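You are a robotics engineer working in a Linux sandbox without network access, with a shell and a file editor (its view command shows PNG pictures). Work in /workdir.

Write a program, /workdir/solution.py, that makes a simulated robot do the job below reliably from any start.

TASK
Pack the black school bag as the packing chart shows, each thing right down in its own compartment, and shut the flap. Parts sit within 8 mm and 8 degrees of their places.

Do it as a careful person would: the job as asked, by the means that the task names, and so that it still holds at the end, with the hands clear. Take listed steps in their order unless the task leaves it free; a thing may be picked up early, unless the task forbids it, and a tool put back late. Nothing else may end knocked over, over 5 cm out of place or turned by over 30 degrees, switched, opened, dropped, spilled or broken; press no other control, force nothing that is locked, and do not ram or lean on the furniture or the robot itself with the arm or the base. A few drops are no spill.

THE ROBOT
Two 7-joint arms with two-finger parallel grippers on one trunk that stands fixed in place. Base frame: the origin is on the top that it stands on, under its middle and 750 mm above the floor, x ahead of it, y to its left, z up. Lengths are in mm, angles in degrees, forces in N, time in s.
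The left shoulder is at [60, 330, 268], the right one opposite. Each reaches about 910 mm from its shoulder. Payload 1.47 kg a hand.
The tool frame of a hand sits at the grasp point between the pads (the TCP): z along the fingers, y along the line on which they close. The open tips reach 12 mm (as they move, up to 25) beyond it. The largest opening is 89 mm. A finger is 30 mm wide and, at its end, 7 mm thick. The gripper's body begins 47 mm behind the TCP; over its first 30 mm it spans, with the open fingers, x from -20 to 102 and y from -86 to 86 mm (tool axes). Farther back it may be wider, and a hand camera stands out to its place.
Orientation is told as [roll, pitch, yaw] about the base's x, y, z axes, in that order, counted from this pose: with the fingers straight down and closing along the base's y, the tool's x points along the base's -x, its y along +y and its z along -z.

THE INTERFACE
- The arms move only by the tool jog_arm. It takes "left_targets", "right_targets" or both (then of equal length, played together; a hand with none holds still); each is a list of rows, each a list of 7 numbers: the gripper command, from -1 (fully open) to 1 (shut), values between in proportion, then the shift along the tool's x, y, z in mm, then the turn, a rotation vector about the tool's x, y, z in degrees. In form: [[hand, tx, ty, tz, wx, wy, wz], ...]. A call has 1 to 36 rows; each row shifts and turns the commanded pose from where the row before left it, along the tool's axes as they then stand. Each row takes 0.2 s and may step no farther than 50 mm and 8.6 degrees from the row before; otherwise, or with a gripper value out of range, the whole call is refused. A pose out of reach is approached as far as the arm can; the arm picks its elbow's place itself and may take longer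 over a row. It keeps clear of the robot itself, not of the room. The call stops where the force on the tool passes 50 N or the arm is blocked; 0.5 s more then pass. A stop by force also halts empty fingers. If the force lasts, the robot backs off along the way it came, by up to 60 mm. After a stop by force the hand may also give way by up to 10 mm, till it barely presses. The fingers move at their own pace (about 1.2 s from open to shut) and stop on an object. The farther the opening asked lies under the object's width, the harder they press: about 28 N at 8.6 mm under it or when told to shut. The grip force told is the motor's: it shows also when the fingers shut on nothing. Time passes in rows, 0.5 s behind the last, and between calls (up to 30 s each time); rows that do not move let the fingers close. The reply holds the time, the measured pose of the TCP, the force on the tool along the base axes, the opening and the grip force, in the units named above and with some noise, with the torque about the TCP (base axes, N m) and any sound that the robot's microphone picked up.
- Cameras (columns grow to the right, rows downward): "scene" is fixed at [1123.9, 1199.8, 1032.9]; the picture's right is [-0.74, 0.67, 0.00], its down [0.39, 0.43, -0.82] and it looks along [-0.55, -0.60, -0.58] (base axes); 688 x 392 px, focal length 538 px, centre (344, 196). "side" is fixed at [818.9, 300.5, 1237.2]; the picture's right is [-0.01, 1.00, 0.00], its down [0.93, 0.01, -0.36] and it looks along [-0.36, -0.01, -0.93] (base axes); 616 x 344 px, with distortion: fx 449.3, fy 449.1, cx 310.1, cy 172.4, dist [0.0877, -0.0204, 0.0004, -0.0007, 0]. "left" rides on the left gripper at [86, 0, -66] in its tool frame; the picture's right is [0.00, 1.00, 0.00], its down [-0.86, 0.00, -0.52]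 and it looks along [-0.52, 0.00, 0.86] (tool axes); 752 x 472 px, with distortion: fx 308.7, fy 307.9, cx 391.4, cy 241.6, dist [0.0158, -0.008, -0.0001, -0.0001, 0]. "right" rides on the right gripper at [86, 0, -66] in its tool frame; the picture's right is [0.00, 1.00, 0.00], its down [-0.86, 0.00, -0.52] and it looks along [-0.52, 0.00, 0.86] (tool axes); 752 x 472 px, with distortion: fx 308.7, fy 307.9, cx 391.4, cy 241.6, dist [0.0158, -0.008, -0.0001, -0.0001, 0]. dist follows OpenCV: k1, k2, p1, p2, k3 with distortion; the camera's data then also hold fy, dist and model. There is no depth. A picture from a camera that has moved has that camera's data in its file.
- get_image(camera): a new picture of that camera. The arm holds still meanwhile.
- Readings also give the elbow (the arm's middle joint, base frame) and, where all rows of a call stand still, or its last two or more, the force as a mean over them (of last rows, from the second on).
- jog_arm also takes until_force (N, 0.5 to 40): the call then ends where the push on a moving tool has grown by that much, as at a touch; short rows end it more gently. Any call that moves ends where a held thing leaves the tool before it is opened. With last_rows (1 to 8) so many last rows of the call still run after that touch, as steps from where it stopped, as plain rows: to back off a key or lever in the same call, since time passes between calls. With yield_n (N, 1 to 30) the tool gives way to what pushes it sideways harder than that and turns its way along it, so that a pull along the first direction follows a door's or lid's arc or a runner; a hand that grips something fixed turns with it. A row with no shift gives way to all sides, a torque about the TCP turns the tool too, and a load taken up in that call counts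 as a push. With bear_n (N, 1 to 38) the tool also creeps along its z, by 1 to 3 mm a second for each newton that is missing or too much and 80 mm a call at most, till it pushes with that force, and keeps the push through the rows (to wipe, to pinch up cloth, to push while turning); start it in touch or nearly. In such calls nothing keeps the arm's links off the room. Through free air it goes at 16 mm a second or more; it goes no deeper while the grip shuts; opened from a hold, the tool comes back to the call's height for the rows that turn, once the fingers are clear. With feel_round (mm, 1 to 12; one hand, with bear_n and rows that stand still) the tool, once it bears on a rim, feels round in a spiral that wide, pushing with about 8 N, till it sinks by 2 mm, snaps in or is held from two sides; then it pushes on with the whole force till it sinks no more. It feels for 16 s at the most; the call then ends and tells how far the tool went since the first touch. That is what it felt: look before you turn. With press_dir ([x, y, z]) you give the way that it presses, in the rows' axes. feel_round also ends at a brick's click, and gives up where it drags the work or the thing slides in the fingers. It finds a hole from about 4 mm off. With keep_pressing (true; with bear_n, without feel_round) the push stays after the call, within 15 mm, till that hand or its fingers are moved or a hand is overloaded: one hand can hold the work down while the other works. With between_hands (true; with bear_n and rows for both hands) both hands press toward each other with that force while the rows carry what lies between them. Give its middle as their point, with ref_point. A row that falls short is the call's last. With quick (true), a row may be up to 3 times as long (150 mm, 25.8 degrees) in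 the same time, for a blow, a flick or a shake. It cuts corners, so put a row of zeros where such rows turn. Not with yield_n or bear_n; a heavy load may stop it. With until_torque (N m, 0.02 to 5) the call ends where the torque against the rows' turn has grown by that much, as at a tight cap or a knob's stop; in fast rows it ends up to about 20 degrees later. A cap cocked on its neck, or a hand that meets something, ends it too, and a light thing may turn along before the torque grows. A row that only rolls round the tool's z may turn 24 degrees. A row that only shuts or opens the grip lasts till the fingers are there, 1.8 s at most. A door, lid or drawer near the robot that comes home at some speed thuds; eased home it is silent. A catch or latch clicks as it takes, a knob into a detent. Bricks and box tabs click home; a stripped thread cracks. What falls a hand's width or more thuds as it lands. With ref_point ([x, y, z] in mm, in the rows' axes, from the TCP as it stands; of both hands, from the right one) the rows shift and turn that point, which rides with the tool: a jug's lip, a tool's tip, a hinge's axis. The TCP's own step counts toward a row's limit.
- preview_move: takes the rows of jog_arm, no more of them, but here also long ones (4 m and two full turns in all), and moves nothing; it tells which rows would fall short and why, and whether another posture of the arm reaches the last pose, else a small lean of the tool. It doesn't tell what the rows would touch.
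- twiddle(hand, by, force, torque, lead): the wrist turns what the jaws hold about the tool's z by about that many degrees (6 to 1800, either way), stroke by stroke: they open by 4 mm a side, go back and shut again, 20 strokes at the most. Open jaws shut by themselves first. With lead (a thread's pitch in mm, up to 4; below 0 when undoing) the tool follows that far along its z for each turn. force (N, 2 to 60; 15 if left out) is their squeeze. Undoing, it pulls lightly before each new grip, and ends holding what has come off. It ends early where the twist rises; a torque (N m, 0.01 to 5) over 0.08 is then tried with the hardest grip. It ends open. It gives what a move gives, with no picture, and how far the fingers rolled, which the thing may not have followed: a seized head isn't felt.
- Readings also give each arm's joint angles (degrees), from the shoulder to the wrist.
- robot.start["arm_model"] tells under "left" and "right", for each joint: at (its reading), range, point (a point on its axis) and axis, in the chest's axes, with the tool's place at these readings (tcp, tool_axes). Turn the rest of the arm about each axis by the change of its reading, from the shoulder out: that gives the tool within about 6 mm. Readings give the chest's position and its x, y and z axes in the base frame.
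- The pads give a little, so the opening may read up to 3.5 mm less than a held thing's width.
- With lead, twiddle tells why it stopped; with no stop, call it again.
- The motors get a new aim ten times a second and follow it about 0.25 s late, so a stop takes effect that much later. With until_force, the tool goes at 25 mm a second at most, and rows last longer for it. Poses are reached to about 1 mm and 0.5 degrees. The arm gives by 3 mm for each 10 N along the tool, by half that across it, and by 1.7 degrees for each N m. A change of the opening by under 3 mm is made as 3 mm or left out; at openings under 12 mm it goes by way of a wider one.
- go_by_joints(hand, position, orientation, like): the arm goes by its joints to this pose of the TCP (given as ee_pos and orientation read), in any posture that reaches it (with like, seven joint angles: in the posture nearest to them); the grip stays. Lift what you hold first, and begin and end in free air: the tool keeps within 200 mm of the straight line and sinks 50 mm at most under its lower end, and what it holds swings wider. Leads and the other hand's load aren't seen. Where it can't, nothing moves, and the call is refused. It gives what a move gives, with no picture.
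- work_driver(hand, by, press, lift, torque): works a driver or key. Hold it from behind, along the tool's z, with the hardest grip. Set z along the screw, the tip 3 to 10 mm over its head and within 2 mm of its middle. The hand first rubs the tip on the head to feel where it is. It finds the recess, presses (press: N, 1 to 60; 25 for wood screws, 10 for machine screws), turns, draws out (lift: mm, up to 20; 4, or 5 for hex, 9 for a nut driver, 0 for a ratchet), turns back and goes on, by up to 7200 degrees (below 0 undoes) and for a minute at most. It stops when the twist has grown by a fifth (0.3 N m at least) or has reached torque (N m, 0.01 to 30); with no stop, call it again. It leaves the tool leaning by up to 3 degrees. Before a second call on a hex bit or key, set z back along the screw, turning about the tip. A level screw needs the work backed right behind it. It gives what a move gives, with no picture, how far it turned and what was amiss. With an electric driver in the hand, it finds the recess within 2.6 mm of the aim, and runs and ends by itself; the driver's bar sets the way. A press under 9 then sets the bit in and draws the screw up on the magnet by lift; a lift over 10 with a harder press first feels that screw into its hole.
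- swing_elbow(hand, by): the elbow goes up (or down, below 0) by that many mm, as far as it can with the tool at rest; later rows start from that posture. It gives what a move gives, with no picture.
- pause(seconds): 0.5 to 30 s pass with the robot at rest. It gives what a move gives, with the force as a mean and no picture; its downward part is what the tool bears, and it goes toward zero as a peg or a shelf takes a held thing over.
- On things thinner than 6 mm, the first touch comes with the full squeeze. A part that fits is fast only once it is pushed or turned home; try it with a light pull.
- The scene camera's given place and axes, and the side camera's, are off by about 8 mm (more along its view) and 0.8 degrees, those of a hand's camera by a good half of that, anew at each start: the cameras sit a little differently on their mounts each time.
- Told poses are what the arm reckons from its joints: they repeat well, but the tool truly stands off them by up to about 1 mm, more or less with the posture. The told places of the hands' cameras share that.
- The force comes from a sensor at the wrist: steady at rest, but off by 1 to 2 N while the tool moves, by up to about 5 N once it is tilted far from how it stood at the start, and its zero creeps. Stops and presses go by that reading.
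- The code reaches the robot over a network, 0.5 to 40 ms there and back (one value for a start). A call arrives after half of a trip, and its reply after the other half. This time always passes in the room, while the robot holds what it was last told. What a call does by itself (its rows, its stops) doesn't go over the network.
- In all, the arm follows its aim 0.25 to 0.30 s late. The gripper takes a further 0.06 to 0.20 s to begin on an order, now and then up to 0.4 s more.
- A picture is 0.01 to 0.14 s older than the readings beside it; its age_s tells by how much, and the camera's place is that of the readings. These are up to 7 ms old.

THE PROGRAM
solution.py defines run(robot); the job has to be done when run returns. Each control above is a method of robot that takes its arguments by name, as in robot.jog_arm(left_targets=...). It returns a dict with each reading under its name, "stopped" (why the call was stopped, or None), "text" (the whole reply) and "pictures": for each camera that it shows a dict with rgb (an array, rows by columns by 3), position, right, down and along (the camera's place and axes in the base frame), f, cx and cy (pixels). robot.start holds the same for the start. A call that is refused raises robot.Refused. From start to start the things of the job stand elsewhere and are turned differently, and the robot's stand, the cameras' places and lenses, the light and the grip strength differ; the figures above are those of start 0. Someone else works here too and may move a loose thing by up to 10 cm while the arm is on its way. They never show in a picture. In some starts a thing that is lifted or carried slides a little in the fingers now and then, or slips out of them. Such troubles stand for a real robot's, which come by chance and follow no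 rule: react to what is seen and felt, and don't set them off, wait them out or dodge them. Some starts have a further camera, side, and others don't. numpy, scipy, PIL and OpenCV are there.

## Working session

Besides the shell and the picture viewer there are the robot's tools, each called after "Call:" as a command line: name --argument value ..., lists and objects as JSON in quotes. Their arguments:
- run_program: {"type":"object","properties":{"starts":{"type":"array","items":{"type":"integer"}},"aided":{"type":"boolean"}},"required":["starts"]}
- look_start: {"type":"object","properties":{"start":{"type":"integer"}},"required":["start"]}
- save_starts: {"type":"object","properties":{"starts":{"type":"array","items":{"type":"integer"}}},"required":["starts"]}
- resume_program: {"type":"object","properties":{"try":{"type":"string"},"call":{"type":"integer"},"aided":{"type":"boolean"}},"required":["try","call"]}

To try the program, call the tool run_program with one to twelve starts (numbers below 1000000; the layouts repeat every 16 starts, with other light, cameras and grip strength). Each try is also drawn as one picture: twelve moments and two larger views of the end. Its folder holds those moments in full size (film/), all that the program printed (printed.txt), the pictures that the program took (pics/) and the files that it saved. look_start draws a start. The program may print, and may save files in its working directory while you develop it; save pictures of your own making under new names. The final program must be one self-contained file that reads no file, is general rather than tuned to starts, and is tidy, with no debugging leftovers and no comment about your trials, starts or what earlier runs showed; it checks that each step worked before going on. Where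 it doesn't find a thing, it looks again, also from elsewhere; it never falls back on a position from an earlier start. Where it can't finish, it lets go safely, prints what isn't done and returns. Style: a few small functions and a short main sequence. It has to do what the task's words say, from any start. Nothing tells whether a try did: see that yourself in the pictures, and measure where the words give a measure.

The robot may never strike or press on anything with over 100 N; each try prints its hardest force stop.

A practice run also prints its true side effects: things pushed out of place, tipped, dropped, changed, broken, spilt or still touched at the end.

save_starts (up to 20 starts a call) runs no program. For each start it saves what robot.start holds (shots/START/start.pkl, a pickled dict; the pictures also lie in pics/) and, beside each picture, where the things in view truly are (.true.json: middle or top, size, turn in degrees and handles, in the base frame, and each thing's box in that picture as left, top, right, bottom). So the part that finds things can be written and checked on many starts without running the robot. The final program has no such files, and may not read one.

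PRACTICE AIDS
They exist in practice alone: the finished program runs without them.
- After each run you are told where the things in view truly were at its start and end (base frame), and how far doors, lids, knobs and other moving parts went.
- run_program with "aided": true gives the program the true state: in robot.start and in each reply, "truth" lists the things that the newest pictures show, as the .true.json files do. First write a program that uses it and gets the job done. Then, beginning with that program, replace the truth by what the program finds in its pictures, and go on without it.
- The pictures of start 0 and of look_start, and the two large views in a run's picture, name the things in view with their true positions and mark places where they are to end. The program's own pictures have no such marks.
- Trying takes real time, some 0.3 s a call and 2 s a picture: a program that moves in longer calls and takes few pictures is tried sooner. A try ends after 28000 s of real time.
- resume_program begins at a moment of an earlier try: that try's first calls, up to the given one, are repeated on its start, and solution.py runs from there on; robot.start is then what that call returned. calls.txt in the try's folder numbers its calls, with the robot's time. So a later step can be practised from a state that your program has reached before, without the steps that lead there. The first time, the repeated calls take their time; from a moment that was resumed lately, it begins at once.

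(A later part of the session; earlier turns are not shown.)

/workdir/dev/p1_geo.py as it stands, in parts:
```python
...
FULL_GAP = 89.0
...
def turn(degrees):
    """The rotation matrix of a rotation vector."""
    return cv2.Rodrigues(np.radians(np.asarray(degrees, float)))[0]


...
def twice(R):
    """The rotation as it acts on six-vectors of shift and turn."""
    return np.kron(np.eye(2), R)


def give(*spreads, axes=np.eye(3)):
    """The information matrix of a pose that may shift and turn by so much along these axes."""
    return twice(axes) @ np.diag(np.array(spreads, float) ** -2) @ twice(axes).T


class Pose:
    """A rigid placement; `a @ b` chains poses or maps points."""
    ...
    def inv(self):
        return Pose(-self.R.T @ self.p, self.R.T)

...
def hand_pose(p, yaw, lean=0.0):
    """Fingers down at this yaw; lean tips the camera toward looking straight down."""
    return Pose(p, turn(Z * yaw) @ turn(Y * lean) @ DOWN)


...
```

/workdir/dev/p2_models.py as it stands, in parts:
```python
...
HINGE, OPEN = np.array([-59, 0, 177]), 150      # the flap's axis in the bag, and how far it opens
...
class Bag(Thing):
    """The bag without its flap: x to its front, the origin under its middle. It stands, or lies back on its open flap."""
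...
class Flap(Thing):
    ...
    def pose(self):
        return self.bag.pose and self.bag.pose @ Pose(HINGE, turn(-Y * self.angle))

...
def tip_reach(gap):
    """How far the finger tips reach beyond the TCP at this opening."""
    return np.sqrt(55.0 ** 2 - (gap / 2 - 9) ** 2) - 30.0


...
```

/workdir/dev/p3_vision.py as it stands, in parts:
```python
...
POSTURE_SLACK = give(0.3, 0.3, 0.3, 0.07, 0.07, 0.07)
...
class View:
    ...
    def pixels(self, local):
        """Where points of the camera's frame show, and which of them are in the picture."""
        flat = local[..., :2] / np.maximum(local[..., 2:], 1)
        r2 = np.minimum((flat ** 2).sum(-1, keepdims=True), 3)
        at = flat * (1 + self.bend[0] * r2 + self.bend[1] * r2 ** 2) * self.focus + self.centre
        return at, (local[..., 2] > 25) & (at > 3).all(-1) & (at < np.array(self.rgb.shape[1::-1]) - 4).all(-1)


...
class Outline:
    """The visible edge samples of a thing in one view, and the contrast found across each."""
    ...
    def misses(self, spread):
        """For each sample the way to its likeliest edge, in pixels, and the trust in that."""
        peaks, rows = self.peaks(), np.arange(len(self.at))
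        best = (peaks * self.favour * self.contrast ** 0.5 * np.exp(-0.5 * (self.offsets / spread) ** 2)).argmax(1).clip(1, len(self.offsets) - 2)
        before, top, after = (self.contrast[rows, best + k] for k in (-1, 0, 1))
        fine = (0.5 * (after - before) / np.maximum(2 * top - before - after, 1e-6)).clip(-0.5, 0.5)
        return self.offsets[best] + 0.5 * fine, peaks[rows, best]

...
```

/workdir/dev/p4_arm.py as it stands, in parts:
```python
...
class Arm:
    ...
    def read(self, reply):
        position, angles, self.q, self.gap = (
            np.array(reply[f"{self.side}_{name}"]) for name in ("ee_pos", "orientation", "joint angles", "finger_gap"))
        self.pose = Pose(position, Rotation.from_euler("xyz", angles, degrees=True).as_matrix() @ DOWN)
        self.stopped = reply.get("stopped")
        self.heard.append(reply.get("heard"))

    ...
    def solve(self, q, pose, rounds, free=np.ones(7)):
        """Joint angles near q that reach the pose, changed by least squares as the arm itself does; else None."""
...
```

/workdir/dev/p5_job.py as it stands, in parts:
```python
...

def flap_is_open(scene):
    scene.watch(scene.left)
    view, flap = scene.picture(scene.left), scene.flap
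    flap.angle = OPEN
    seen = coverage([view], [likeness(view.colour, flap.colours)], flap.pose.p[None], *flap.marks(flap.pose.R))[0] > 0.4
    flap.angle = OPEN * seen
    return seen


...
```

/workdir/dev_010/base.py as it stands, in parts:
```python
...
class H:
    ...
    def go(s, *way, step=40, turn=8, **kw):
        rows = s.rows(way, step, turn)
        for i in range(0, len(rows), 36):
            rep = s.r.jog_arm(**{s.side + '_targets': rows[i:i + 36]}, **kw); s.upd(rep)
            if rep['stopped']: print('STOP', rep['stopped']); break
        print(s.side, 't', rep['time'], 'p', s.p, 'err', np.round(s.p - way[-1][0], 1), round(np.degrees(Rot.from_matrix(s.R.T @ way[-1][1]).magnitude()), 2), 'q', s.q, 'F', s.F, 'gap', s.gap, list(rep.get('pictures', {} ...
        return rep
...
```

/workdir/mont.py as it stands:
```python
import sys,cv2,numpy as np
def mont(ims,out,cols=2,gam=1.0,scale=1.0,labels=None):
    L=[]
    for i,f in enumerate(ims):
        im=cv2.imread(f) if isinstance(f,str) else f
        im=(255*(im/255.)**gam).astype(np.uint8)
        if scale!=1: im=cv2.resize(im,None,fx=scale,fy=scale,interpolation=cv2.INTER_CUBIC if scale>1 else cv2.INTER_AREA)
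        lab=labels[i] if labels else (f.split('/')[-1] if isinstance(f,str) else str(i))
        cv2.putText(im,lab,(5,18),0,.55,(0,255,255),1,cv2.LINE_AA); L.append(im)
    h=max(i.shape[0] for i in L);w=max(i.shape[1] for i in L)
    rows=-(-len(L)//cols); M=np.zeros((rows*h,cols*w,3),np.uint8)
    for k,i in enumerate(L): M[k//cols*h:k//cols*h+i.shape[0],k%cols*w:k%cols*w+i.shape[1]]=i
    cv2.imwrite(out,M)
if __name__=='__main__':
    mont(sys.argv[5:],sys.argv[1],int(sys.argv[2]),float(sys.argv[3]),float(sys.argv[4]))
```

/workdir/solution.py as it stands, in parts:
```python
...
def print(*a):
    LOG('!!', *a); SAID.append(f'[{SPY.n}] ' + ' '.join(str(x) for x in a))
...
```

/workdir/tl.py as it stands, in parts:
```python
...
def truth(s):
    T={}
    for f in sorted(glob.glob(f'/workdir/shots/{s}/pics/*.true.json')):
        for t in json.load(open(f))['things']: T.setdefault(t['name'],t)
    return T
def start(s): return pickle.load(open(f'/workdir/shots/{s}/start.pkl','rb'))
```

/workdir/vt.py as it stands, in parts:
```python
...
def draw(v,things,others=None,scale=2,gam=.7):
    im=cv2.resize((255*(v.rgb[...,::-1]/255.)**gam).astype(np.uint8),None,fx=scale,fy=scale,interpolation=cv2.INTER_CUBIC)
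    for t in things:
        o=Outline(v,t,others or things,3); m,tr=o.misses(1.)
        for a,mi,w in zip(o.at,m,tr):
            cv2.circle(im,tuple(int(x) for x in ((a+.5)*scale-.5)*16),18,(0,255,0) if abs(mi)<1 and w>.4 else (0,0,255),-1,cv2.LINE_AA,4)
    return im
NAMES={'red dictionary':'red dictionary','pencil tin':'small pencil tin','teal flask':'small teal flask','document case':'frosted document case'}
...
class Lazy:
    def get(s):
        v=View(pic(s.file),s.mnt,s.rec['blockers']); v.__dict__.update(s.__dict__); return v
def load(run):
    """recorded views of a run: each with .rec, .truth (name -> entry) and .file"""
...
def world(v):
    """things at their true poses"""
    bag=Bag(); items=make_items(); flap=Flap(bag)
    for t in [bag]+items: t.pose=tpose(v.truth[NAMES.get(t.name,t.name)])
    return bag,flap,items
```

```bash
cd /workdir && cat > dev/e7.py <<'E'

def run(robot):
    h = H(robot, 'right'); bag = Pose((340, 228, 0), turn(Z * -1.0))
    print(h.p, robot.start['right_orientation'])
    lean, radius = -28, 80
    for angle in (157, 150, 144, 138, 132, 126, 120, 110, 100):
        c = HINGE + turn(-Y * angle) @ (radius, -145, 0) - 3 * Z
        P = bag @ hand_pose(c, 90, lean) @ Pose((15, 0, -tip_reach(FULL_GAP)))
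        rep = h.go((P.p, P.R), step=8, until_force=20)
        print(angle, [t.get('now') for t in rep.get('truth', []) if 'flap' in t['name']], rep['right_wrist_torque'])
        if angle in (157, 138, 126): robot.get_image(camera='left'); robot.get_image(camera='right')
E
cat dev/p1_geo.py dev/p2_models.py dev/base.py dev/e7.py | sed "s/print(s.side, 't', rep.*/print(s.p, np.round(s.p - way[-1][0], 1), s.F)/" > solution.py
```

```text
(no output)
```

Call:
resume_program --try "015_start0" --call 290 --aided true

```text
start 0: the program ran to its end; ended at 485 s after 15 calls; force stops 0; side effects: sb flap is still touched; picture: runs/016_start0/film.png
truly, at the start (base frame, mm): school bag middle [340.0, 228.0, 87.0], turned 89.0 degrees; frosted document case middle [277.0, -102.0, 89.0], turned 91.0 degrees; white magazine middle [325.0, -101.0, 86.0], turned 91.0 degrees; beige reading book middle [373.0, -100.0, 83.0], turned 91.0 degrees; green exercise book middle [421.0, -99.0, 80.0], turned 91.0 degrees; red dictionary middle [336.0, 499.0, 54.0], turned 91.0 degrees; small pencil tin middle [469.0, -98.0, 88.0], turned 91.0 degrees; small teal flask middle [270.0, 571.0, 82.0], turned 91.0 degrees; flowered pencil case middle [416.0, 509.0, 20.0], turned -179.0 degrees; school bag flap middle [202.0, 229.0, 240.0], turned to 150.0 degrees (shut 0.0, open 150.0); school things tray middle [351.0, 514.0, 6.0], turned 91.0 degrees; book rack middle [373.0, -100.0, 28.0], turned 91.0 degrees
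truly, at the end (base frame, mm): school bag middle [340.0, 228.0, 87.0], turned 89.0 degrees; frosted document case middle [296.0, 197.0, 87.0], turned 89.0 degrees; white magazine middle [318.0, 197.0, 84.0], turned 89.0 degrees; beige reading book middle [341.0, 197.0, 81.0], turned 89.0 degrees; green exercise book middle [362.0, 197.0, 78.0], turned 89.0 degrees; red dictionary middle [396.0, 149.0, 90.0], turned 89.0 degrees; small pencil tin middle [398.0, 271.0, 86.0], turned 89.0 degrees; small teal flask middle [316.0, 347.0, 84.0], turned 151.0 degrees; flowered pencil case middle [373.0, 346.0, 85.0], turned 89.0 degrees; school bag flap middle [245.0, 229.0, 271.0], turned to 119.5 degrees (shut 0.0, open 150.0); book rack middle [373.0, -100.0, 28.0], turned 91.0 degrees; school things tray middle [351.0, 514.0, 6.0], turned 91.0 degrees
truly, parts that move: school bag flap turns from 0 (shut) to 150 (open) degrees: 150 at the start, 119.5 to 150 on the way, 119.5 at the end
[208.9  34.2 204.8] [-0.1, -27.8, 88.6]
[204.8  66.2 209.3] [ 0.3 -0.3  0.5] [-0.1 -0.1 -0.3]
157 [150.0] [0.05, -0.02, 0.01]
[208.1  66.4 217.5] [-0.8  0.  -0.1] [-0.2 -0.1 -0.7]
150 [150.0] [0.08, -0.03, 0.0]
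[213.6  66.3 224.9] [ 0.2 -0.   0.3] [-2.  -2.2 -0.5]
144 [146.9] [0.14, -0.06, 0.09]
[218.3  65.7 230.5] [-0.4 -0.5 -0.6] [-1.9 -1.9 -0.4]
138 [143.5] [0.1, -0.09, 0.07]
[225.7  66.  238. ] [ 1.1 -0.1  1. ] [-2.4 -3.3  0.3]
132 [139.3] [0.14, -0.05, 0.15]
[230.4  65.6 242.1] [-0.7 -0.4 -0.2] [-2.2 -3.5  0.5]
126 [136.3] [0.15, -0.05, 0.14]
[238.7  66.1 247. ] [0.5 0.2 0.2] [-1.9 -3.4  0.3]
120 [131.7] [0.11, -0.03, 0.17]
[250.7  66.1 252. ] [-0.1  0.4 -0.7] [-1.6 -2.   0.4]
110 [125.5] [0.08, -0.06, 0.08]
[264.5  65.3 256.2] [ 0.2 -0.1 -0.1] [-0.8 -0.6 -0.3]
100 [119.5] [0.07, -0.04, 0.02]
```

```bash
cd /workdir && ls runs/016_start0/pics | grep png; python mont.py /tmp/m.png 2 0.6 0.8 $(ls runs/016_start0/pics/*.png | tail -4)
```

```text
332_left.png
333_right.png
337_left.png
338_right.png
342_left.png
343_right.png
```

View /tmp/m.png

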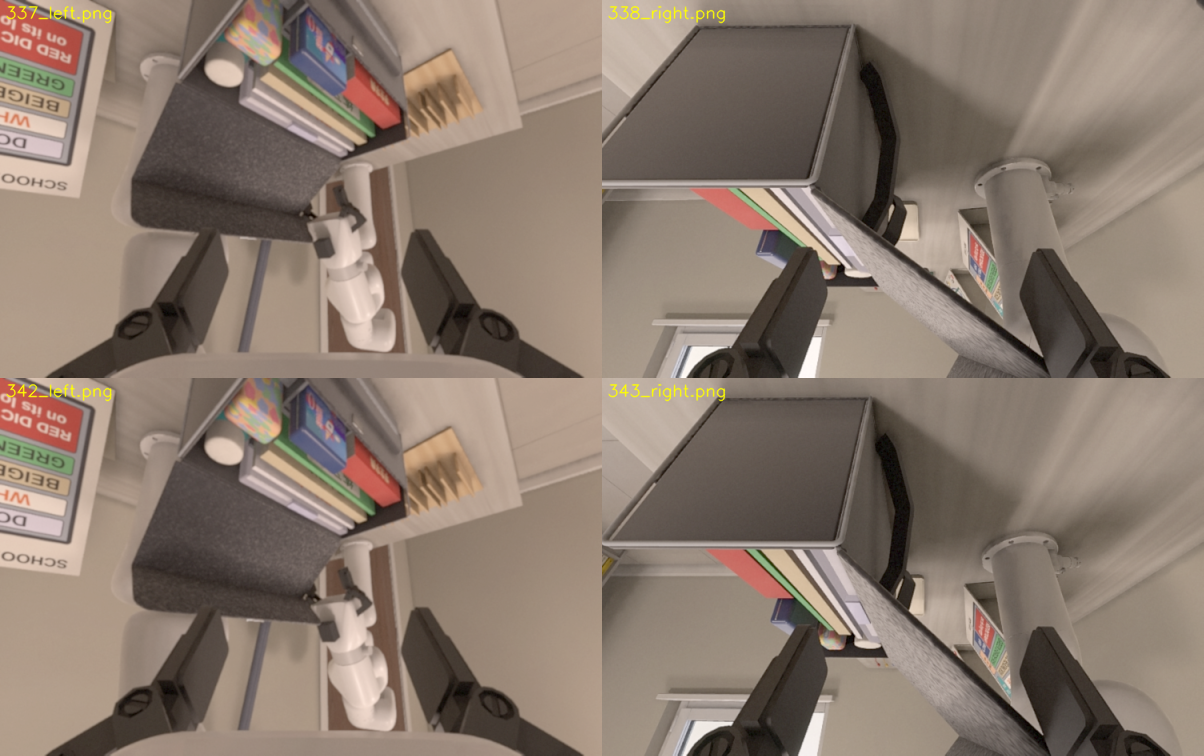

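```bash
cd /workdir && cat > dev/e7.py <<'E'

def run(robot):
    h = H(robot, 'right'); bag = Pose((340, 228, 0), turn(Z * -1.0))
    lean, radius = -28, 80
    way = []
    for angle in np.linspace(157, 30, 7):
        c = HINGE + turn(-Y * angle) @ (radius, -145, 0) - 3 * Z
        P = bag @ hand_pose(c, 90, lean) @ Pose((15, 0, -tip_reach(FULL_GAP)))
        way.append((P.p, P.R))
    start = (h.p, h.R)
    for f in (10, 12, 15, 20, 25):
        h.go(way[0], step=8)
        rep = h.go(*way[1:4], step=8, until_force=f)
        print(f, [t.get('now') for t in rep.get('truth', []) if 'flap' in t['name']], rep['right_wrist_torque'])
        if rep['stopped']: print(rep['text'][:420] if f == 10 else '')
        else: break
        h.go(way[0], step=8)
E
cat dev/p1_geo.py dev/p2_models.py dev/base.py dev/e7.py | sed "s/print(s.side, 't', rep.*/print(s.p, np.round(s.p - way[-1][0], 1), s.F)/; s/print('STOP', rep\['stopped'\])/print('STOP')/" > solution.py
```

```text
(no output)
```

Call:
resume_program --try "015_start0" --call 290 --aided true

```text
start 0: the program ran to its end; ended at 481 s after 2 calls; force stops 0; side effects: sb flap is still touched; picture: runs/017_start0/film.png
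truly, at the start (base frame, mm): school bag middle [340.0, 228.0, 87.0], turned 89.0 degrees; frosted document case middle [277.0, -102.0, 89.0], turned 91.0 degrees; white magazine middle [325.0, -101.0, 86.0], turned 91.0 degrees; beige reading book middle [373.0, -100.0, 83.0], turned 91.0 degrees; green exercise book middle [421.0, -99.0, 80.0], turned 91.0 degrees; red dictionary middle [336.0, 499.0, 54.0], turned 91.0 degrees; small pencil tin middle [469.0, -98.0, 88.0], turned 91.0 degrees; small teal flask middle [270.0, 571.0, 82.0], turned 91.0 degrees; flowered pencil case middle [416.0, 509.0, 20.0], turned -179.0 degrees; school bag flap middle [202.0, 229.0, 240.0], turned to 150.0 degrees (shut 0.0, open 150.0); school things tray middle [351.0, 514.0, 6.0], turned 91.0 degrees; book rack middle [373.0, -100.0, 28.0], turned 91.0 degrees
truly, at the end (base frame, mm): school bag middle [340.0, 228.0, 87.0], turned 89.0 degrees; frosted document case middle [296.0, 197.0, 87.0], turned 89.0 degrees; white magazine middle [318.0, 197.0, 84.0], turned 89.0 degrees; beige reading book middle [341.0, 197.0, 81.0], turned 89.0 degrees; green exercise book middle [362.0, 197.0, 78.0], turned 89.0 degrees; red dictionary middle [396.0, 149.0, 90.0], turned 89.0 degrees; small pencil tin middle [398.0, 271.0, 86.0], turned 89.0 degrees; small teal flask middle [316.0, 346.0, 84.0], turned 151.0 degrees; flowered pencil case middle [373.0, 346.0, 85.0], turned 89.0 degrees; school bag flap middle [252.0, 229.0, 274.0], turned to 115.2 degrees (shut 0.0, open 150.0); book rack middle [373.0, -100.0, 28.0], turned 91.0 degrees; school things tray middle [351.0, 514.0, 6.0], turned 91.0 degrees
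truly, parts that move: school bag flap turns from 0 (shut) to 150 (open) degrees: 150 at the start, 115.2 to 150 on the way, 115.2 at the end
[204.6  66.3 209. ] [ 0.1 -0.2  0.2] [-0.6 -0.2 -0.4]
[273.1  65.  258.1] [-0.2 -0.3  0.7] [-1.1 -1.4  0.1]
10 [115.2] [0.1, -0.08, 0.03]
```

```bash
cd /workdir && for s in 0 4 9; do grep -E 'stopped in row' runs/015_start$s/log.txt | tail -3 | cut -c1-110; grep -E 'follow track_bag' runs/015_start$s/log.txt | tail -1; done
cat > dev/e7.py <<'E'

def run(robot):
    h = H(robot, 'right')
    lean, radius = -28, 80
    def ways(bag, rear):
        way = []
        for angle in np.linspace(157, 30, 7):
            c = HINGE + turn(-Y * angle) @ (radius, -145, 0) - 3 * Z
            if rear: c = HINGE + turn(-Y * (np.linspace(157, 30, 7)[0] + (angle - 157) * .6)) @ (122, -145, 0) + 44.5 * X - 18 * Z
            P = bag @ hand_pose(c, 90, lean) @ Pose((15, 0, -tip_reach(FULL_GAP)))
            way.append((P.p, P.R))
        return way
    for dy, rear in ((-1.5, 0), (-3, 0), (-1.5, 1), (-3, 1), (2, 0)):
      way = ways(Pose((341, 228 + dy, 0), turn(Z * -1.0)), rear)
      for f in (10, 15, 20, 30):
        h.go(way[0], step=8)
        rep = h.go(*way[1:4], step=8, until_force=f)
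        print(dy, rear, f, bool(rep['stopped']), [t.get('now') for t in rep.get('truth', []) if 'flap' in t['name']], h.F)
        if rep['stopped']: h.go(way[0], step=8)
        else: h.go(*way[2::-1], step=8); break
E
cat dev/p1_geo.py dev/p2_models.py dev/base.py dev/e7.py | sed "s/print(s.side, 't', rep.*/pass/; s/print('STOP', rep\['stopped'\])/pass/" > solution.py
```

```text
  [291] 479.4 jog_ R [234.5, 64.9, 230.6] [1.0, -27.3, 88.9] F[0.4, -2.2, -1.6] gap 88.8 q[59, -22, 4, 147, 26
  [299] 491.2 jog_ R [234.2, 66.9, 233.9] [0.4, -28.5, 89.2] F[-0.9, -4.5, 1.6] gap 88.8 q[35, -25, 26, 146, 4
  [307] 502.7 jog_ R [234.7, 66.5, 234.0] [0.3, -28.4, 89.3] F[-0.8, -4.4, 1.1] gap 88.8 q[35, -25, 26, 146, 4
follow track_bag school bag 0.79 [336.6 229.8  -0. ] [-0.  -0.  -1.2] ['285:0.84', '286:0.61'] err [-3.4  1.8 -0. ] yaw 89.0 tilt 0
  [292] 484.3 jog_ R [186.8, 60.1, 252.2] [0.3, -28.4, 79.0] F[-0.9, -1.1, 1.3] gap 88.8 q[48, -33, 22, 151, 3
  [300] 496.2 jog_ R [182.8, 60.5, 251.1] [-0.1, -28.3, 79.1] F[-0.6, -1.8, 0.5] gap 88.8 q[48, -33, 23, 151, 
  [308] 507.6 jog_ R [188.7, 59.6, 252.3] [0.0, -28.3, 79.1] F[-0.2, -2.3, 0.2] gap 88.8 q[48, -33, 22, 151, 2
follow track_bag school bag 0.65 [304.6 203.9  -0. ] [  0.   -0.  -11.5] ['284:0.86', '285:0.44'] err [-1.4  1.9 -0. ] yaw 78.0 tilt 0
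  [319] 539.5 jog_ R [217.8, 70.3, 231.4] [0.8, -27.7, 84.6] F[-0.9, -4.9, -2.2] gap 88.8 q[37, -26, 28, 147, 
  [327] 550.3 jog_ R [217.0, 70.7, 230.8] [0.6, -27.7, 84.6] F[-1.4, -5.0, -2.3] gap 88.8 q[37, -26, 28, 148, 
  [335] 561.0 jog_ R [221.7, 69.6, 235.2] [0.8, -28.4, 84.7] F[-2.0, -3.6, -0.6] gap 88.8 q[37, -26, 27, 147, 
follow track_bag school bag 0.53 [332.6 226.7  -0. ] [-0.  -0.  -5.4] ['313:0.72', '314:0.35'] err [ 0.6  3.7 -0. ] yaw 84.0 tilt 0
```

Call:
resume_program --try "015_start0" --call 290 --aided true

```text
start 0: the program ran to its end; ended at 520 s after 18 calls; force stops 0; side effects: none; picture: runs/018_start0/film.png
truly, at the start (base frame, mm): school bag middle [340.0, 228.0, 87.0], turned 89.0 degrees; frosted document case middle [277.0, -102.0, 89.0], turned 91.0 degrees; white magazine middle [325.0, -101.0, 86.0], turned 91.0 degrees; beige reading book middle [373.0, -100.0, 83.0], turned 91.0 degrees; green exercise book middle [421.0, -99.0, 80.0], turned 91.0 degrees; red dictionary middle [336.0, 499.0, 54.0], turned 91.0 degrees; small pencil tin middle [469.0, -98.0, 88.0], turned 91.0 degrees; small teal flask middle [270.0, 571.0, 82.0], turned 91.0 degrees; flowered pencil case middle [416.0, 509.0, 20.0], turned -179.0 degrees; school bag flap middle [202.0, 229.0, 240.0], turned to 150.0 degrees (shut 0.0, open 150.0); school things tray middle [351.0, 514.0, 6.0], turned 91.0 degrees; book rack middle [373.0, -100.0, 28.0], turned 91.0 degrees
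truly, at the end (base frame, mm): school bag middle [340.0, 228.0, 87.0], turned 89.0 degrees; frosted document case middle [296.0, 198.0, 87.0], turned 89.0 degrees; white magazine middle [317.0, 197.0, 84.0], turned 89.0 degrees; beige reading book middle [340.0, 198.0, 81.0], turned 89.0 degrees; green exercise book middle [361.0, 197.0, 78.0], turned 89.0 degrees; red dictionary middle [395.0, 150.0, 90.0], turned 89.0 degrees; small pencil tin middle [398.0, 271.0, 86.0], turned 89.0 degrees; small teal flask middle [316.0, 347.0, 84.0], turned 150.0 degrees; flowered pencil case middle [373.0, 346.0, 85.0], turned 89.0 degrees; school bag flap middle [202.0, 230.0, 240.0], turned to 150.0 degrees (shut 0.0, open 150.0); book rack middle [373.0, -100.0, 28.0], turned 91.0 degrees; school things tray middle [351.0, 514.0, 6.0], turned 91.0 degrees
truly, parts that move: school bag flap turns from 0 (shut) to 150 (open) degrees: 150 at the start, 114.4 to 150 on the way, 150 at the end
-1.5 0 10 False [115.5] [-1.2 -0.9 -0.3]
-3 0 10 False [115.7] [-0.8 -1.9 -0.6]
-1.5 1 10 False [116.6] [-0.1 -0.9 -0.6]
-3 1 10 False [117.8] [-0.4 -1.2 -1.2]
2 0 10 True [130.9] [-1.8 -3.9  0.7]
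2 0 15 False [114.4] [-0.5 -1.1 -0.6]
```

```bash
cd /workdir && grep -E '^(calib|regard|lower|seated|follow track)' runs/015_start9/log.txt | sed -E 's/ +/ /g; s/yaw [-0-9.]+ tilt [0-9]+//g; s/follow track_bag school bag/TB/' | cut -c1-150 | head -70
```

```text
calibrated 0.92 [332.3 224.1 0. ] [ 0. -0. -5.2] err [0.3 1.1 0. ]  [ 1.4 -1.5 9.1 0.4 -0. -0. ] [-3.6 5.3 -1.9 0. 0. -1.1]
TB 0.94 [332.7 224.8 -0. ] [-0. -0. -5.1] ['46:0.94', '47:0.93'] err [ 0.7 1.8 -0. ] 
regard teal flask slide [ 0. -0. -0.7 -0.5 -0. 0. ] err [0. 1.2 0.2]  bag err [ 0.8 2. -0. ] 
TB 0.93 [332.8 225.1 -0. ] [-0. -0. -5.2] ['50:0.94', '51:0.90'] err [ 0.8 2.1 -0. ] 
regard teal flask slide [ 0.1 0.6 0. 0.1 -0.1 0. ] err [0.2 0.8 0.8]  bag err [ 0.8 2.2 -0. ] 
lower teal flask True [ 0.8 0.6 38.6 -0.1 -0.1 0. ] err [0.5 1.8 0.6] 
TB 0.92 [332.7 225. -0. ] [-0. -0. -5.1] ['59:0.94', '60:0.87'] err [ 0.7 2. -0. ] 
seated teal flask True [ 1.1 0.9 0.8 -0.5 0.1 -0. ] err [-0.3 0.8 0.8] 
TB 0.89 [332.2 224.9 -0. ] [-0. -0. -5.3] ['75:0.89', '76:0.85'] err [ 0.2 1.9 -0. ] 
regard red dictionary slide [-0.3 0.3 1.2 -0.2 -0.1 0.4] err [-0.2 0. -0.8]  bag err [ 0.2 1.9 -0. ] 
TB 0.87 [332.2 225.1 -0. ] [-0. -0. -5.3] ['79:0.86', '80:0.84'] err [ 0.2 2.1 -0. ] 
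regard red dictionary slide [ 0.4 0.2 -0.1 -0.1 -0.2 0.1] err [ 0.6 0.8 -0.1]  bag err [ 0.2 2.2 -0. ] 
lower red dictionary True [-0.7 0.5 0.9 -0.1 0. 0.1] err [ 0.1 0.9 -0.1] 
TB 0.93 [332. 225.1 -0. ] [-0. -0. -5.3] ['88:0.95', '89:0.87'] err [-0. 2.1 -0. ] 
seated red dictionary True [-0.1 0.8 -0.9 -0. 0.2 0. ] err [ 0.4 1.1 -0.9] 
regard flowered pencil case slide [ 2.2 -0. 0.9 0. -0. 0. ] err [-1.2 3.5 1.8]  bag err [-0. 2.1 -0. ] 
TB 0.95 [332.7 224.8 -0. ] [-0. -0. -5.3] ['126:0.96', '127:0.89'] err [ 0.7 1.8 -0. ] 
regard flowered pencil case slide [-0.3 1.9 2.2 -0.5 0.3 0. ] err [ 0.7 2.4 -0.6]  bag err [ 0.9 1.8 -0. ] 
TB 0.93 [332.9 224.8 -0. ] [-0. -0. -5.2] ['130:0.94', '131:0.87'] err [ 0.9 1.8 -0. ] 
regard flowered pencil case slide [ 0.2 -1.3 0.9 0.9 -0.1 0.1] err [-0.2 1.2 0.3]  bag err [ 0.9 1.9 -0. ] 
lower flowered pencil case True [ 1.2 -0. 0.6 0.2 -0.2 0. ] err [-0.2 0.8 0.6] 
TB 0.91 [332.9 224.6 -0. ] [-0. -0. -5.2] ['139:0.93', '140:0.85'] err [ 0.9 1.6 -0. ] 
seated flowered pencil case True [ 1.4 0.1 -0.4 0.1 -0. 0.1] err [ 0. 0.7 -0.4] 
TB 0.86 [333.7 225.6 -0. ] [-0. -0. -5.2] ['156:0.94', '157:0.75'] err [ 1.7 2.6 -0. ] 
regard pencil tin slide [-0. -0.4 1.9 -0.4 -0.2 -0.1] err [ 0.1 0.4 -0.3]  bag err [ 1.7 2.8 -0. ] 
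TB 0.78 [333.6 225.8 -0. ] [-0. -0. -5.1] ['160:0.91', '161:0.67'] err [ 1.6 2.9 -0. ] 
regard pencil tin slide [-0.1 -0.1 -0.7 -0.5 -0.2 -0.2] err [ 0.3 0.6 -0.8]  bag err [ 1.6 2.8 -0. ] 
lower pencil tin False [ -0.5 0.4 106.7 -0. -0.2 0.2] err [-0.2 0.4 -0.3] 
TB 0.85 [333.7 225.8 -0. ] [-0. -0. -5.1] ['165:0.93', '166:0.73'] err [ 1.7 2.8 -0. ] 
regard pencil tin slide [-0.1 -0.2 0.8 0.6 0. -0.2] err [-0.4 -0.5 0.1]  bag err [ 1.7 2.8 -0. ] 
TB 0.79 [333.6 225.7 -0. ] [-0. -0. -5.1] ['169:0.92', '170:0.69'] err [ 1.6 2.8 -0. ] 
regard pencil tin slide [-0.1 0. -1. -0.5 0. -0.2] err [ 0.6 -0.3 -1.1]  bag err [ 1.6 2.6 -0. ] 
lower pencil tin False [-1.2 -0.2 17.4 -0.2 0.4 -0.2] err [ 0.1 -0.3 -0.6] 
TB 0.87 [333.8 225.8 -0. ] [-0. -0. -5.1] ['175:0.93', '176:0.76'] err [ 1.8 2.8 -0. ] 
regard pencil tin slide [ 0. -0.2 1. 0.4 -0.1 -0.1] err [-0.2 0.5 0.1]  bag err [ 1.8 2.9 -0. ] 
TB 0.8 [333.7 225.9 -0. ] [-0. -0. -5.1] ['179:0.90', '180:0.71'] err [ 1.7 2.9 -0. ] 
regard pencil tin slide [ 0. 0.3 -1.1 -0.3 0. -0.2] err [-0.2 0.2 -0.9]  bag err [ 1.6 2.8 -0. ] 
lower pencil tin False [ 1.3 2.1 107.8 0.5 -0.2 0. ] err [-0.2 -0. -1.2] 
TB 0.87 [333.7 225.9 -0. ] [-0. -0. -5.1] ['184:0.93', '185:0.77'] err [ 1.7 2.9 -0. ] 
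regard pencil tin slide [-0.1 -0.3 1. 0.1 0. -0. ] err [-0.1 -0.4 -0.5]  bag err [ 1.7 2.9 -0. ] 
TB 0.8 [333.6 225.9 -0. ] [-0. -0. -5.1] ['188:0.91', '189:0.69'] err [ 1.6 2.9 -0. ] 
regard pencil tin slide [-0.2 0.2 -1.2 -0.3 0.1 -0.1] err [-0.2 -0.1 -1.2]  bag err [ 1.5 2.8 -0. ] 
lower pencil tin True [-0.2 -1.2 -0.9 -0.1 0. 0.1] err [ 0. -0.2 -0.9] 
TB 0.84 [333.5 225.5 -0. ] [-0. -0. -5.1] ['197:0.89', '198:0.79'] err [ 1.5 2.5 -0. ] 
seated pencil tin True [-0. -0.9 -1.6 -0.1 0.2 0.3] err [ 0.2 0.7 -1.7] 
TB 0.94 [333.1 226.3 -0. ] [-0. -0. -5.1] ['213:0.94', '214:0.91'] err [ 1.1 3.3 -0. ] 
regard green exercise book slide [ 0.2 -0.2 -0.2 0.1 0.2 0.4] err [ 0.1 0.9 -1.2]  bag err [ 1.1 3.5 -0. ] 
TB 0.89 [332.9 226.5 -0. ] [-0. -0. -5.2] ['217:0.85', '218:0.87'] err [ 0.9 3.5 -0. ] 
regard green exercise book slide [-0.1 0.6 -0. 0.2 0. 0.1] err [ 0.4 0.9 -1.2]  bag err [ 0.9 3.5 -0. ] 
lower green exercise book True [ 0.9 -1.7 6.5 0. -0.1 0. ] err [ 0.1 1.1 -1.5] 
TB 0.89 [332.8 226.5 -0. ] [-0. -0. -5.1] ['226:0.93', '227:0.84'] err [ 0.8 3.5 -0. ] 
seated green exercise book True [ 0.9 -0.9 -1.6 0.2 0.2 0. ] err [ 1.1 1.9 -1.6] 
TB 0.92 [333. 226.5 -0. ] [-0. -0. -5.1] ['242:0.91', '243:0.80'] err [ 1. 3.6 -0. ] 
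regard beige reading book slide [ 0.5 0.5 -0.1 0.2 0.1 0.1] err [ 1.1 0.8 -0.1]  bag err [ 1.1 3.6 -0. ] 
TB 0.84 [332.9 226.6 -0. ] [-0. -0. -5.2] ['246:0.87', '247:0.73'] err [ 0.9 3.6 -0. ] 
regard beige reading book slide [ 0.1 0.3 -0.4 0.3 0.1 0. ] err [ 1. 1.8 -0.8]  bag err [ 0.8 3.6 -0. ] 
lower beige reading book True [ 0.6 -0.7 18.1 -0.1 0.1 -0.1] err [ 0.8 1.1 -0.9] 
TB 0.76 [332.8 226.5 -0. ] [-0. -0. -5.3] ['255:0.88', '256:0.70'] err [ 0.8 3.6 -0. ] 
seated beige reading book True [-0.1 -0.3 -0.8 0.1 0.6 0. ] err [ 0.2 1.6 -0.8] 
TB 0.79 [332.3 226.5 -0. ] [-0. -0. -5.3] ['271:0.89', '272:0.65'] err [ 0.3 3.5 -0. ] 
regard white magazine slide [ 0.7 0.6 0.1 0.3 -0.1 0. ] err [ 1. 0.8 -0.4]  bag err [ 0.4 3.7 -0. ] 
TB 0.84 [332.5 226.7 -0. ] [-0. -0. -5.4] ['275:0.88', '276:0.74'] err [ 0.5 3.7 -0. ] 
regard white magazine slide [ 0.2 0.2 -0.2 0. 0.1 0.2] err [ 1.1 1.5 -0.4]  bag err [ 0.6 3.7 -0. ] 
lower white magazine True [ 0.5 -1. 19.3 0.1 -0.2 -0.1] err [ 1.5 1.1 -0.7] 
TB 0.8 [332.6 226.8 -0. ] [-0. -0. -5.5] ['284:0.88', '285:0.72'] err [ 0.6 3.8 -0. ] 
seated white magazine True [ 0.5 -0.9 -0.8 0.2 0.4 -0.1] err [ 1.4 2.2 -0.8] 
TB 0.76 [332.9 226.7 -0. ] [-0. -0. -5.4] ['300:0.88', '301:0.39'] err [ 0.9 3.7 -0. ] 
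regard document case slide [ 0.5 0.6 0.2 0.4 0.1 -0.1] err [ 1. 1.1 -0.7]  bag err [ 1.3 3.9 -0. ] 
TB 0.87 [333.4 226.7 -0. ] [-0. -0. -5.4] ['304:0.88', '305:0.49'] err [ 1.4 3.7 -0. ] 
regard document case slide [ 0.4 0.2 0.4 -0.1 0.2 0.2] err [ 1.4 0.7 -1.3]  bag err [ 1.5 3.6 -0. ] 
```

```bash
cd /workdir && cat vt.py; cat sv2.py | head -30; ls runs
```

```text
# dev helpers for vision tests
import glob,json,time,pickle,sys
for f in ('p1_geo','p2_models','p3_vision'): exec(open(f'/workdir/dev/{f}.py').read())
from mont import mont
DEBUG=False
np.set_printoptions(precision=2,suppress=True,linewidth=200)
CAM=Pose([86,0,-66],Rotation.from_matrix(np.array([[0,1,0],[-.857,0,-.515],[-.515,0,.857]]).T).as_matrix())
def pic(f):
    j=json.load(open(f.replace('.png','.json'))); j['rgb']=cv2.imread(f)[...,::-1].copy(); return j
def view(f,mount,gap=89):
    v=View(pic(f),mount,None); v.blockers=solids(v.told@CAM.inv(),hand_boxes(gap)[:-1],2.0); v.file=f; return v
def draw(v,things,others=None,scale=2,gam=.7):
    im=cv2.resize((255*(v.rgb[...,::-1]/255.)**gam).astype(np.uint8),None,fx=scale,fy=scale,interpolation=cv2.INTER_CUBIC)
    for t in things:
        o=Outline(v,t,others or things,3); m,tr=o.misses(1.)
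        for a,mi,w in zip(o.at,m,tr):
            cv2.circle(im,tuple(int(x) for x in ((a+.5)*scale-.5)*16),18,(0,255,0) if abs(mi)<1 and w>.4 else (0,0,255),-1,cv2.LINE_AA,4)
    return im
NAMES={'red dictionary':'red dictionary','pencil tin':'small pencil tin','teal flask':'small teal flask','document case':'frosted document case'}
def tpose(t):
    if 'bag' in t['name']: return Pose(t['centre'],turn(Z*(t['yaw']-90))@turn(-Y*t['tilt'])) @ Pose(-Z*87)
    if 60<t.get('tilt',0)<120: return Pose(t['centre'],turn(Z*(t['yaw']-180))@np.array([-Z,-X,Y]).T)
    return Pose(t['centre'],turn(Z*(t['yaw']-90)))
def show(p): return f"{p.p} {turn_of(p.R)}"
def per_edge(sets,spread=1.5):
    """sets: list of (views, thing, others); prints the offset that each edge wants"""
    acc={}
    for V,t,al in sets:
        e=t.edges; perp=e[:,:3]-e[:,3:6]*(e[:,:3]*e[:,3:6]).sum(1,keepdims=True)
        keys=[tuple(np.round(np.r_[p,n],1)+0.) for p,n in zip(perp,e[:,6:12])]
        for v in V:
            o=Outline(v,t,al,2*spread+1); m,tr=o.misses(spread)
            for i,J,a,w in zip(o.index,o.by_thing[:,:3],m,tr): acc.setdefault(keys[i],[]).append(np.r_[J,a,w])
    for k,r in acc.items():
        r=np.array(r); J,m,tr=r[:,:3],r[:,3],r[:,4]; d=np.zeros(3)
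        for sc in (2,1.5,1,.7,.5,.5):
            w=tr/(1+((m-J@d)/sc)**2)**2; H=J.T@(J*w[:,None])+.3*np.eye(3); d=np.linalg.solve(H,J.T@(w*m))
        print(np.array(k[:3]),np.array(k[3:]).astype(int),'n',len(r),'inl %.2f'%((tr*(abs(m-J@d)<.7)).mean()),'d',d,'sd',np.diag(np.linalg.inv(H))**.5*.7)
class Lazy:
    def get(s):
        v=View(pic(s.file),s.mnt,s.rec['blockers']); v.__dict__.update(s.__dict__); return v
def load(run):
    """recorded views of a run: each with .rec, .truth (name -> entry) and .file"""
    R=pickle.load(open(f'/workdir/runs/{run}/recs.pkl','rb'))
    F=sorted(f for f in glob.glob(f'/workdir/runs/{run}/pics/*.png') if '000_' not in f and 'scene' not in f and 'side' not in f)
    M={}; V=[]; T={}
    for f in glob.glob(f'/workdir/shots/{int(run.split("start")[1])%16}/pics/*.true.json'):
        T.update({t['name']:t for t in json.load(open(f))['things']})
    for r,f in zip(R,F):
        M.setdefault(r['side'],Mount()); M[r['side']].step,M[r['side']].information=r['mount']
        v=Lazy(); v.mnt=M[r['side']]; v.rec,v.file=r,f
        T={**T,**{t['name']:t for t in r['truth']}}; v.truth=T; v.fresh={t['name'] for t in r['truth']}
        V.append(v)
    return V
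def world(v):
    """things at their true poses"""
    bag=Bag(); items=make_items(); flap=Flap(bag)
    for t in [bag]+items: t.pose=tpose(v.truth[NAMES.get(t.name,t.name)])
    return bag,flap,items
# draw recognised and true poses
exec(open('/workdir/vt.py').read())
ims=[]; crop=int(sys.argv[1])
for spec in sys.argv[2:]:
    run,name,calls=spec.split(':'); A=[v for v in load(run) if str(v.rec['call']) in calls.split(',')]
    vs=[a.get() for a in A]; bag,flap,items=world(A[-1]); al=[bag,flap]+items; t=[t for t in al if name in t.name][0]; P=t.pose
    for k in (0,1):
        t.pose=P
        for v in vs: v.slack=np.zeros(6)
        if k: t.pose=None; recognise(vs,t,al)
        else: fit(vs,{t:t.freedom},al)
        print(spec,show(t.pose),support(vs,t,al))
        for v in vs:
            im=draw(v,[t],al); c=(2*v.pixels(v.pose.inv()@t.pose.p)[0]).astype(int); x,y=np.clip(c-crop,0,np.array(im.shape[1::-1])-2*crop)
            ims.append(im[y:y+2*crop,x:x+2*crop])
mont(ims,'/tmp/m.png',min(4,len(ims)))
003_start2
004_start0
005_start0
006_start0
007_start0
008_start10
009_start0
010_start1
010_start3
010_start4
010_start5
010_start6
010_start7
011_start4
011_start5
012_start0
012_start1
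013_start0
013_start1
013_start12
013_start18
013_start19
013_start2
013_start23
013_start30
013_start4
013_start5
013_start8
013_start9
014_start0
014_start3
014_start8
014_start9
015_start0
015_start4
015_start5
015_start9
016_start0
017_start0
018_start0
```

```bash
cd /workdir && cat > ba.py <<'E'
# best mounts of a run from true poses, then residuals of each bag edge
exec(open('/workdir/vt.py').read().replace("for f in ('p1_geo','p2_models','p3_vision'): exec(open(f'/workdir/dev/{f}.py').read())","for f in ('p1_geo','p2_models','p3_vision'): exec(open(f'/workdir/dev/{f}.py').read().replace('self.at, self.across = view, thing, at, plane[:, :2]','self.at, self.across, self.index = view, thing, at, plane[:, :2], np.flatnonzero(seen)'))"))
out=[]
for run in sys.argv[2:]:
    A=[a for a in load(run) if 'flap_is_open' not in a.rec['stack'] and 'school bag' in a.truth]; W=[]
    for a in A:
        v=a.get(); bag,flap,items=world(a); al=[bag,flap]+items
        use=[bag]+[t for t in items if NAMES.get(t.name,t.name) in a.fresh and a.truth[NAMES.get(t.name,t.name)]['tilt']==0 and 'doc' not in t.name]
        W.append((v,use,al))
    m0={v.rec['side']:v.mount.step.copy() for v,_,_ in W}
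    for spread in (2,1.5,1,1):
        H={s:give(6,6,6,.6,.6,.6) for s in m0}; g={s:np.zeros(6) for s in m0}
        for v,use,al in W:
            h=np.zeros((6,6)); b=np.zeros(6)
            for t in use:
                o=Outline(v,t,al,2*spread+1)
                if not len(o.at): continue
                m,tr=o.misses(spread); w=.5*tr/(1+(m/(.6*spread))**2)**2; J=np.c_[o.by_camera,o.by_thing]
                HH=J.T@(J*w[:,None]); bb=J.T@(w*m); HH[6:,6:]+=give(.5,.5,.4,.2,.2,.3)
                K=HH[:6,6:]@np.linalg.inv(HH[6:,6:]); h+=HH[:6,:6]-K@HH[6:,:6]; b+=bb[:6]-K@bb[6:]
            K=h@np.linalg.inv(h+POSTURE_SLACK); H[v.rec['side']]+=h-K@h; g[v.rec['side']]+=b-K@b
        for s,mt in {v.rec['side']:v.mount for v,_,_ in W}.items(): mt.step=mt.step+np.linalg.solve(H[s],g[s])
    M={v.rec['side']:v.mount.step for v,_,_ in W}
    print(run,*[f"{s[0]} {m0[s]-M[s]}" for s in M],flush=True)
    for v,use,al in W:
        bag=use[0]; o=Outline(v,bag,al,4)
        if len(o.at):
            m,tr=o.misses(1.5)
            out.append(dict(run=run,call=v.rec['call'],side=v.rec['side'],stack=v.rec['stack'],eye=bag.pose.inv()@v.pose.p,index=o.index,J=o.by_thing@twice(bag.pose.R),Jc=o.by_camera,m=m,tr=tr,M=M))
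pickle.dump(out,open(sys.argv[1],'wb'))
E
export OMP_NUM_THREADS=1; (python ba.py /tmp/ba1.pkl 015_start0 015_start4 015_start9 > /tmp/ba1.txt 2>&1 &) ; python ba.py /tmp/ba2.pkl 014_start0 014_start3 014_start8 014_start9; sleep 2; cat /tmp/ba1.txt
```

```text
Shell command timed out.
Tool interaction exceeded 880.0 seconds.
```

```bash

```

```text
(no output)
```

```bash
cd /workdir; ps aux | grep ba.py | head -3; cat /tmp/ba1.txt; ls -la /tmp/ba*.pkl; uptime
```

```text
agent     5606  0.0  0.0   4320  2648 ?        S    11:21   0:00 grep ba.py
015_start0 l [ 0.81  0.52  0.83  0.12 -0.24  0.25] r [-0.85 -0.34  0.55 -0.03  0.08  0.22]
015_start4 l [-0.56  0.11  0.68  0.03  0.19 -0.71] r [ 0.85  0.03 -0.18  0.02 -0.06 -0.52]
 11:21:06 up  3:35,  0 users,  load average: 4.37, 4.40, 2.98ls: cannot access '/tmp/ba*.pkl': No such file or directory
```

```bash
cd /workdir && free -m; sed -i "s/if 'flap_is_open' not in a.rec\['stack'\] and/if set(a.rec['stack'])\&{'calibrate','regard','seated'} and/; s/; W=\[\]$/; W=None; W=[]/; s/v=a.get(); bag/v=a.get(); v.rgb=v.rgb[...,:1].astype(np.uint8); bag/" ba.py; export OMP_NUM_THREADS=1; time timeout 500 python ba.py /tmp/ba1.pkl 015_start0 015_start4 015_start9 014_start0 014_start3 014_start8 014_start9
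```

```text
               total        used        free      shared  buff/cache   available
Mem:            3984         280        3800          13          56        3704
Swap:              0           0           0
015_start0 l [ 0.69  0.51  0.14  0.11 -0.23  0.22] r [-1.08 -0.76 -0.1  -0.14  0.11  0.25]
015_start4 l [-0.68 -0.21  0.12 -0.02  0.16 -0.77] r [ 0.69  1.46 -0.93  0.17 -0.11 -0.37]
015_start9 l [-1.45 -0.85 -0.85  0.    0.32 -0.17] r [ 0.14 -0.56 -0.4  -0.09  0.05 -0.47]
014_start0 l [ 1.21  0.3  -0.    0.05 -0.28  0.18] r [-0.66  2.15  0.8   0.39  0.01  0.19]
014_start3 l [ 1.47  1.02 -0.2   0.22 -0.3   0.12] r [ 0.6   0.51  1.09  0.12 -0.17  0.22]
014_start8 l [ 0.94  0.61 -0.28  0.25 -0.14  0.41] r [-0.21  0.65 -0.17  0.12 -0.06  0.44]
014_start9 l [-0.43  0.23 -0.14  0.27  0.07 -0.22] r [ 0.76  0.09 -0.58  0.05 -0.02 -0.43]
real	1m10.646s
user	1m9.430s
sys	0m0.791s
```

```bash
cd /workdir && cat > ba2.py <<'E'
exec(open('/workdir/vt.py').read())
D=pickle.load(open('/tmp/ba1.pkl','rb')); e=Bag().edges
perp=e[:,:3]-e[:,3:6]*(e[:,:3]*e[:,3:6]).sum(1,keepdims=True)
keys=[tuple(np.round(np.r_[p,n],1)+0.) for p,n in zip(perp,e[:,6:12])]; K=list(dict.fromkeys(keys)); kid=np.array([K.index(k) for k in keys])
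runs=sorted({d['run'] for d in D}); n=3*len(K)+18*len(runs); x=np.zeros(n)
for sc in (2,1.3,1,.7,.6,.6):
    H=np.zeros((n,n)); g=np.zeros(n); H[np.arange(3*len(K)),np.arange(3*len(K))]=1/1.5**2
    for i in range(len(runs)):
        a=3*len(K)+18*i; H[a:a+6,a:a+6]=give(.3,.3,.05,.02,.02,.3); H[a+6:a+12,a+6:a+12]=H[a+12:a+18,a+12:a+18]=give(.7,.7,.7,.15,.15,.4)
    for d in D:
        a=3*len(K)+18*runs.index(d['run']); J=np.zeros((len(d['m']),n+6)); r=np.arange(len(J))
        for k in range(3): J[r,3*kid[d['index']]+k]=d['J'][:,k]
        J[:,a:a+6]=d['J']; b=a+6+6*(d['side']=='right'); J[:,b:b+6]=J[:,n:]=d['Jc']
        d['res']=d['m']-J@np.r_[x,d.get('s',np.zeros(6))]; w=.3*d['tr']/(1+(d['res']/sc)**2)**2
        h=J.T@(J*w[:,None]); b=J.T@(w*d['m']); S=np.linalg.inv(h[n:,n:]+POSTURE_SLACK); d['S'],d['h'],d['b']=S,h[n:,:n],b[n:]
        H+=h[:n,:n]-h[:n,n:]@S@h[n:,:n]; g+=b[:n]-h[:n,n:]@S@b[n:]
    x=np.linalg.solve(H,g)
    for d in D: d['s']=d['S']@(d['b']-d['h']@x)
sd=np.diag(np.linalg.inv(H))**.5
I=np.concatenate([kid[d['index']] for d in D]); R=np.concatenate([d['res'] for d in D]); T=np.concatenate([d['tr'] for d in D])
np.set_printoptions(precision=1)
for i,k in enumerate(K): print(np.array(k[:3]),np.array(k[3:]).astype(int),'n',(I==i).sum(),'inl %.2f'%((T*(abs(R)<.7))[I==i].mean()),np.where(sd[3*i:3*i+3]<.7,x[3*i:3*i+3],np.nan))
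print('slack rms',np.std([d['s'] for d in D],0).round(2).tolist())
E
OMP_NUM_THREADS=1 timeout 300 python ba2.py | sed -E 's/ +/ /g; s/nan/-/g'
```

```text
[-33.1 0. 124. ] [ 0 0 1 -1 0 0] n 11022 inl 0.98 [-0.1 - -0.7]
[-26.9 0. 124. ] [0 0 1 1 0 0] n 10547 inl 0.91 [-0.2 - -1.3]
[ 0. -150. 124.] [ 0 0 1 0 -1 0] n 153 inl 0.72 [ - -0.2 -]
[-16.1 0. 119. ] [ 0 0 1 -1 0 0] n 9649 inl 0.97 [-0.1 - -1. ]
[ -9.9 0. 119. ] [0 0 1 1 0 0] n 10017 inl 0.89 [-0.3 - -1.1]
[ 0. -150. 119.] [ 0 0 1 0 -1 0] n 150 inl 0.79 [ - -0.3 -0.5]
[ 10.9 0. 114. ] [ 0 0 1 -1 0 0] n 8287 inl 0.97 [-0.3 - -1.2]
[ 17.1 0. 114. ] [0 0 1 1 0 0] n 8684 inl 0.86 [-0.2 - -0.8]
[ 0. -150. 114.] [ 0 0 1 0 -1 0] n 123 inl 0.76 [ - -0.3 -0.5]
[ 27.9 0. 109. ] [ 0 0 1 -1 0 0] n 5818 inl 0.96 [-0.3 - -1.3]
[ 34.1 0. 109. ] [0 0 1 1 0 0] n 6544 inl 0.91 [-0.4 - -1.1]
[ 0. -150. 109.] [ 0 0 1 0 -1 0] n 90 inl 0.86 [ - -0.2 -0.4]
[ 0. 84.5 115. ] [ 0 0 1 0 -1 0] n 4457 inl 0.79 [ - 0.4 -0.8]
[ 0. 88.7 115. ] [0 0 1 0 1 0] n 4701 inl 0.83 [ - 0.2 -0.1]
[ 4.9 0. 110. ] [ 0 0 1 -1 0 0] n 1488 inl 0.93 [-0.3 - -1. ]
[ 11.1 0. 110. ] [0 0 1 1 0 0] n 1375 inl 0.83 [-0.2 - -1.1]
[ 0. 150. 110.] [0 0 1 0 1 0] n 100 inl 0.80 [ - 0.1 -0.2]
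[ 49. 0. 100.] [ 0 0 1 -1 0 0] n 1640 inl 0.90 [-0.1 - -1.2]
[ 0. 150. 100.] [0 0 1 0 1 0] n 679 inl 0.78 [ - -0.2 0.2]
[ 0. -6. 105.] [ 0 0 1 0 -1 0] n 1048 inl 0.73 [ - -0.1 -0.9]
[ 0. -1.8 105. ] [0 0 1 0 1 0] n 1170 inl 0.61 [ - -0.2 -0.9]
[ 41.4 0. 105. ] [0 0 1 1 0 0] n 3283 inl 0.78 [-0.1 - -1.3]
[ 71.2 0. 105. ] [ 0 0 1 -1 0 0] n 4232 inl 0.96 [ 0. - -1.1]
[ 0. -150. 40.3] [ 0 0 1 0 -1 0] n 406 inl 0.85 [ - -0.7 -0.4]
[ 0. 154. 173.] [ 0 0 1 0 -1 0] n 3108 inl 0.81 [ - 0.1 -3. ]
[ 0. 154. 173.] [ 0 -1 0 0 0 -1] n 3602 inl 0.81 [- 1.4 0.4]
[ 0. 154. 0.] [ 0 1 0 0 0 -1] n 338 inl 0.92 [- 0.8 1.6]
[ 0. -154. 173.] [0 0 1 0 1 0] n 1570 inl 0.67 [- 0. -]
[ 0. -154. 173.] [ 0 1 0 0 0 -1] n 4913 inl 0.89 [ - -2.4 -1.4]
[ 0. -154. 0.] [ 0 -1 0 0 0 -1] n 0 inl - [- - -]
slack rms [0.14, 0.09, 0.06, 0.03, 0.04, 0.02]/workdir/ba2.py:22: RuntimeWarning: Mean of empty slice.
  for i,k in enumerate(K): print(np.array(k[:3]),np.array(k[3:]).astype(int),'n',(I==i).sum(),'inl %.2f'%((T*(abs(R)<.7))[I==i].mean()),np.where(sd[3*i:3*i+3]<.7,x[3*i:3*i+3],np.nan))
numpy/_core/_methods.py:144: RuntimeWarning: invalid value encountered in scalar divide
  ret = ret.dtype.type(ret / rcount)
```

```bash
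cd /workdir && cat > /tmp/c.py <<'E'
exec(open('/workdir/vt.py').read())
A={a.rec['call']:a for a in load('015_start9')}; ims=[]
for call,y in ((156,154),(156,-154),(157,-154),(46,-154),(47,154),(46,154)):
    v=A[call].get(); bag,flap,items=world(A[call]); bag.pose=Pose((332.3,223.3,0),turn(Z*-5.3)); al=[bag,flap]+items
    c=(6*v.pixels(v.pose.inv()@(bag.pose@(10,y,173)))[0]).astype(int)
    im=draw(v,[bag],al,6,.6); x,yy=np.clip(c-200,0,np.array(im.shape[1::-1])-400); ims.append(im[yy:yy+400,x:x+400]); print(call,v.rec['side'],bag.pose.inv()@v.pose.p)
mont(ims,'/tmp/m.png',3)
E
OMP_NUM_THREADS=1 timeout 100 python /tmp/c.py
```

```text
156 left [200.35 212.4  364.33]
156 left [200.35 212.4  364.33]
157 right [ 53.93  98.75 453.85]
46 right [ 208.8  -213.    375.41]
47 left [-26.76  60.02 432.63]
46 right [ 208.8  -213.    375.41]
```

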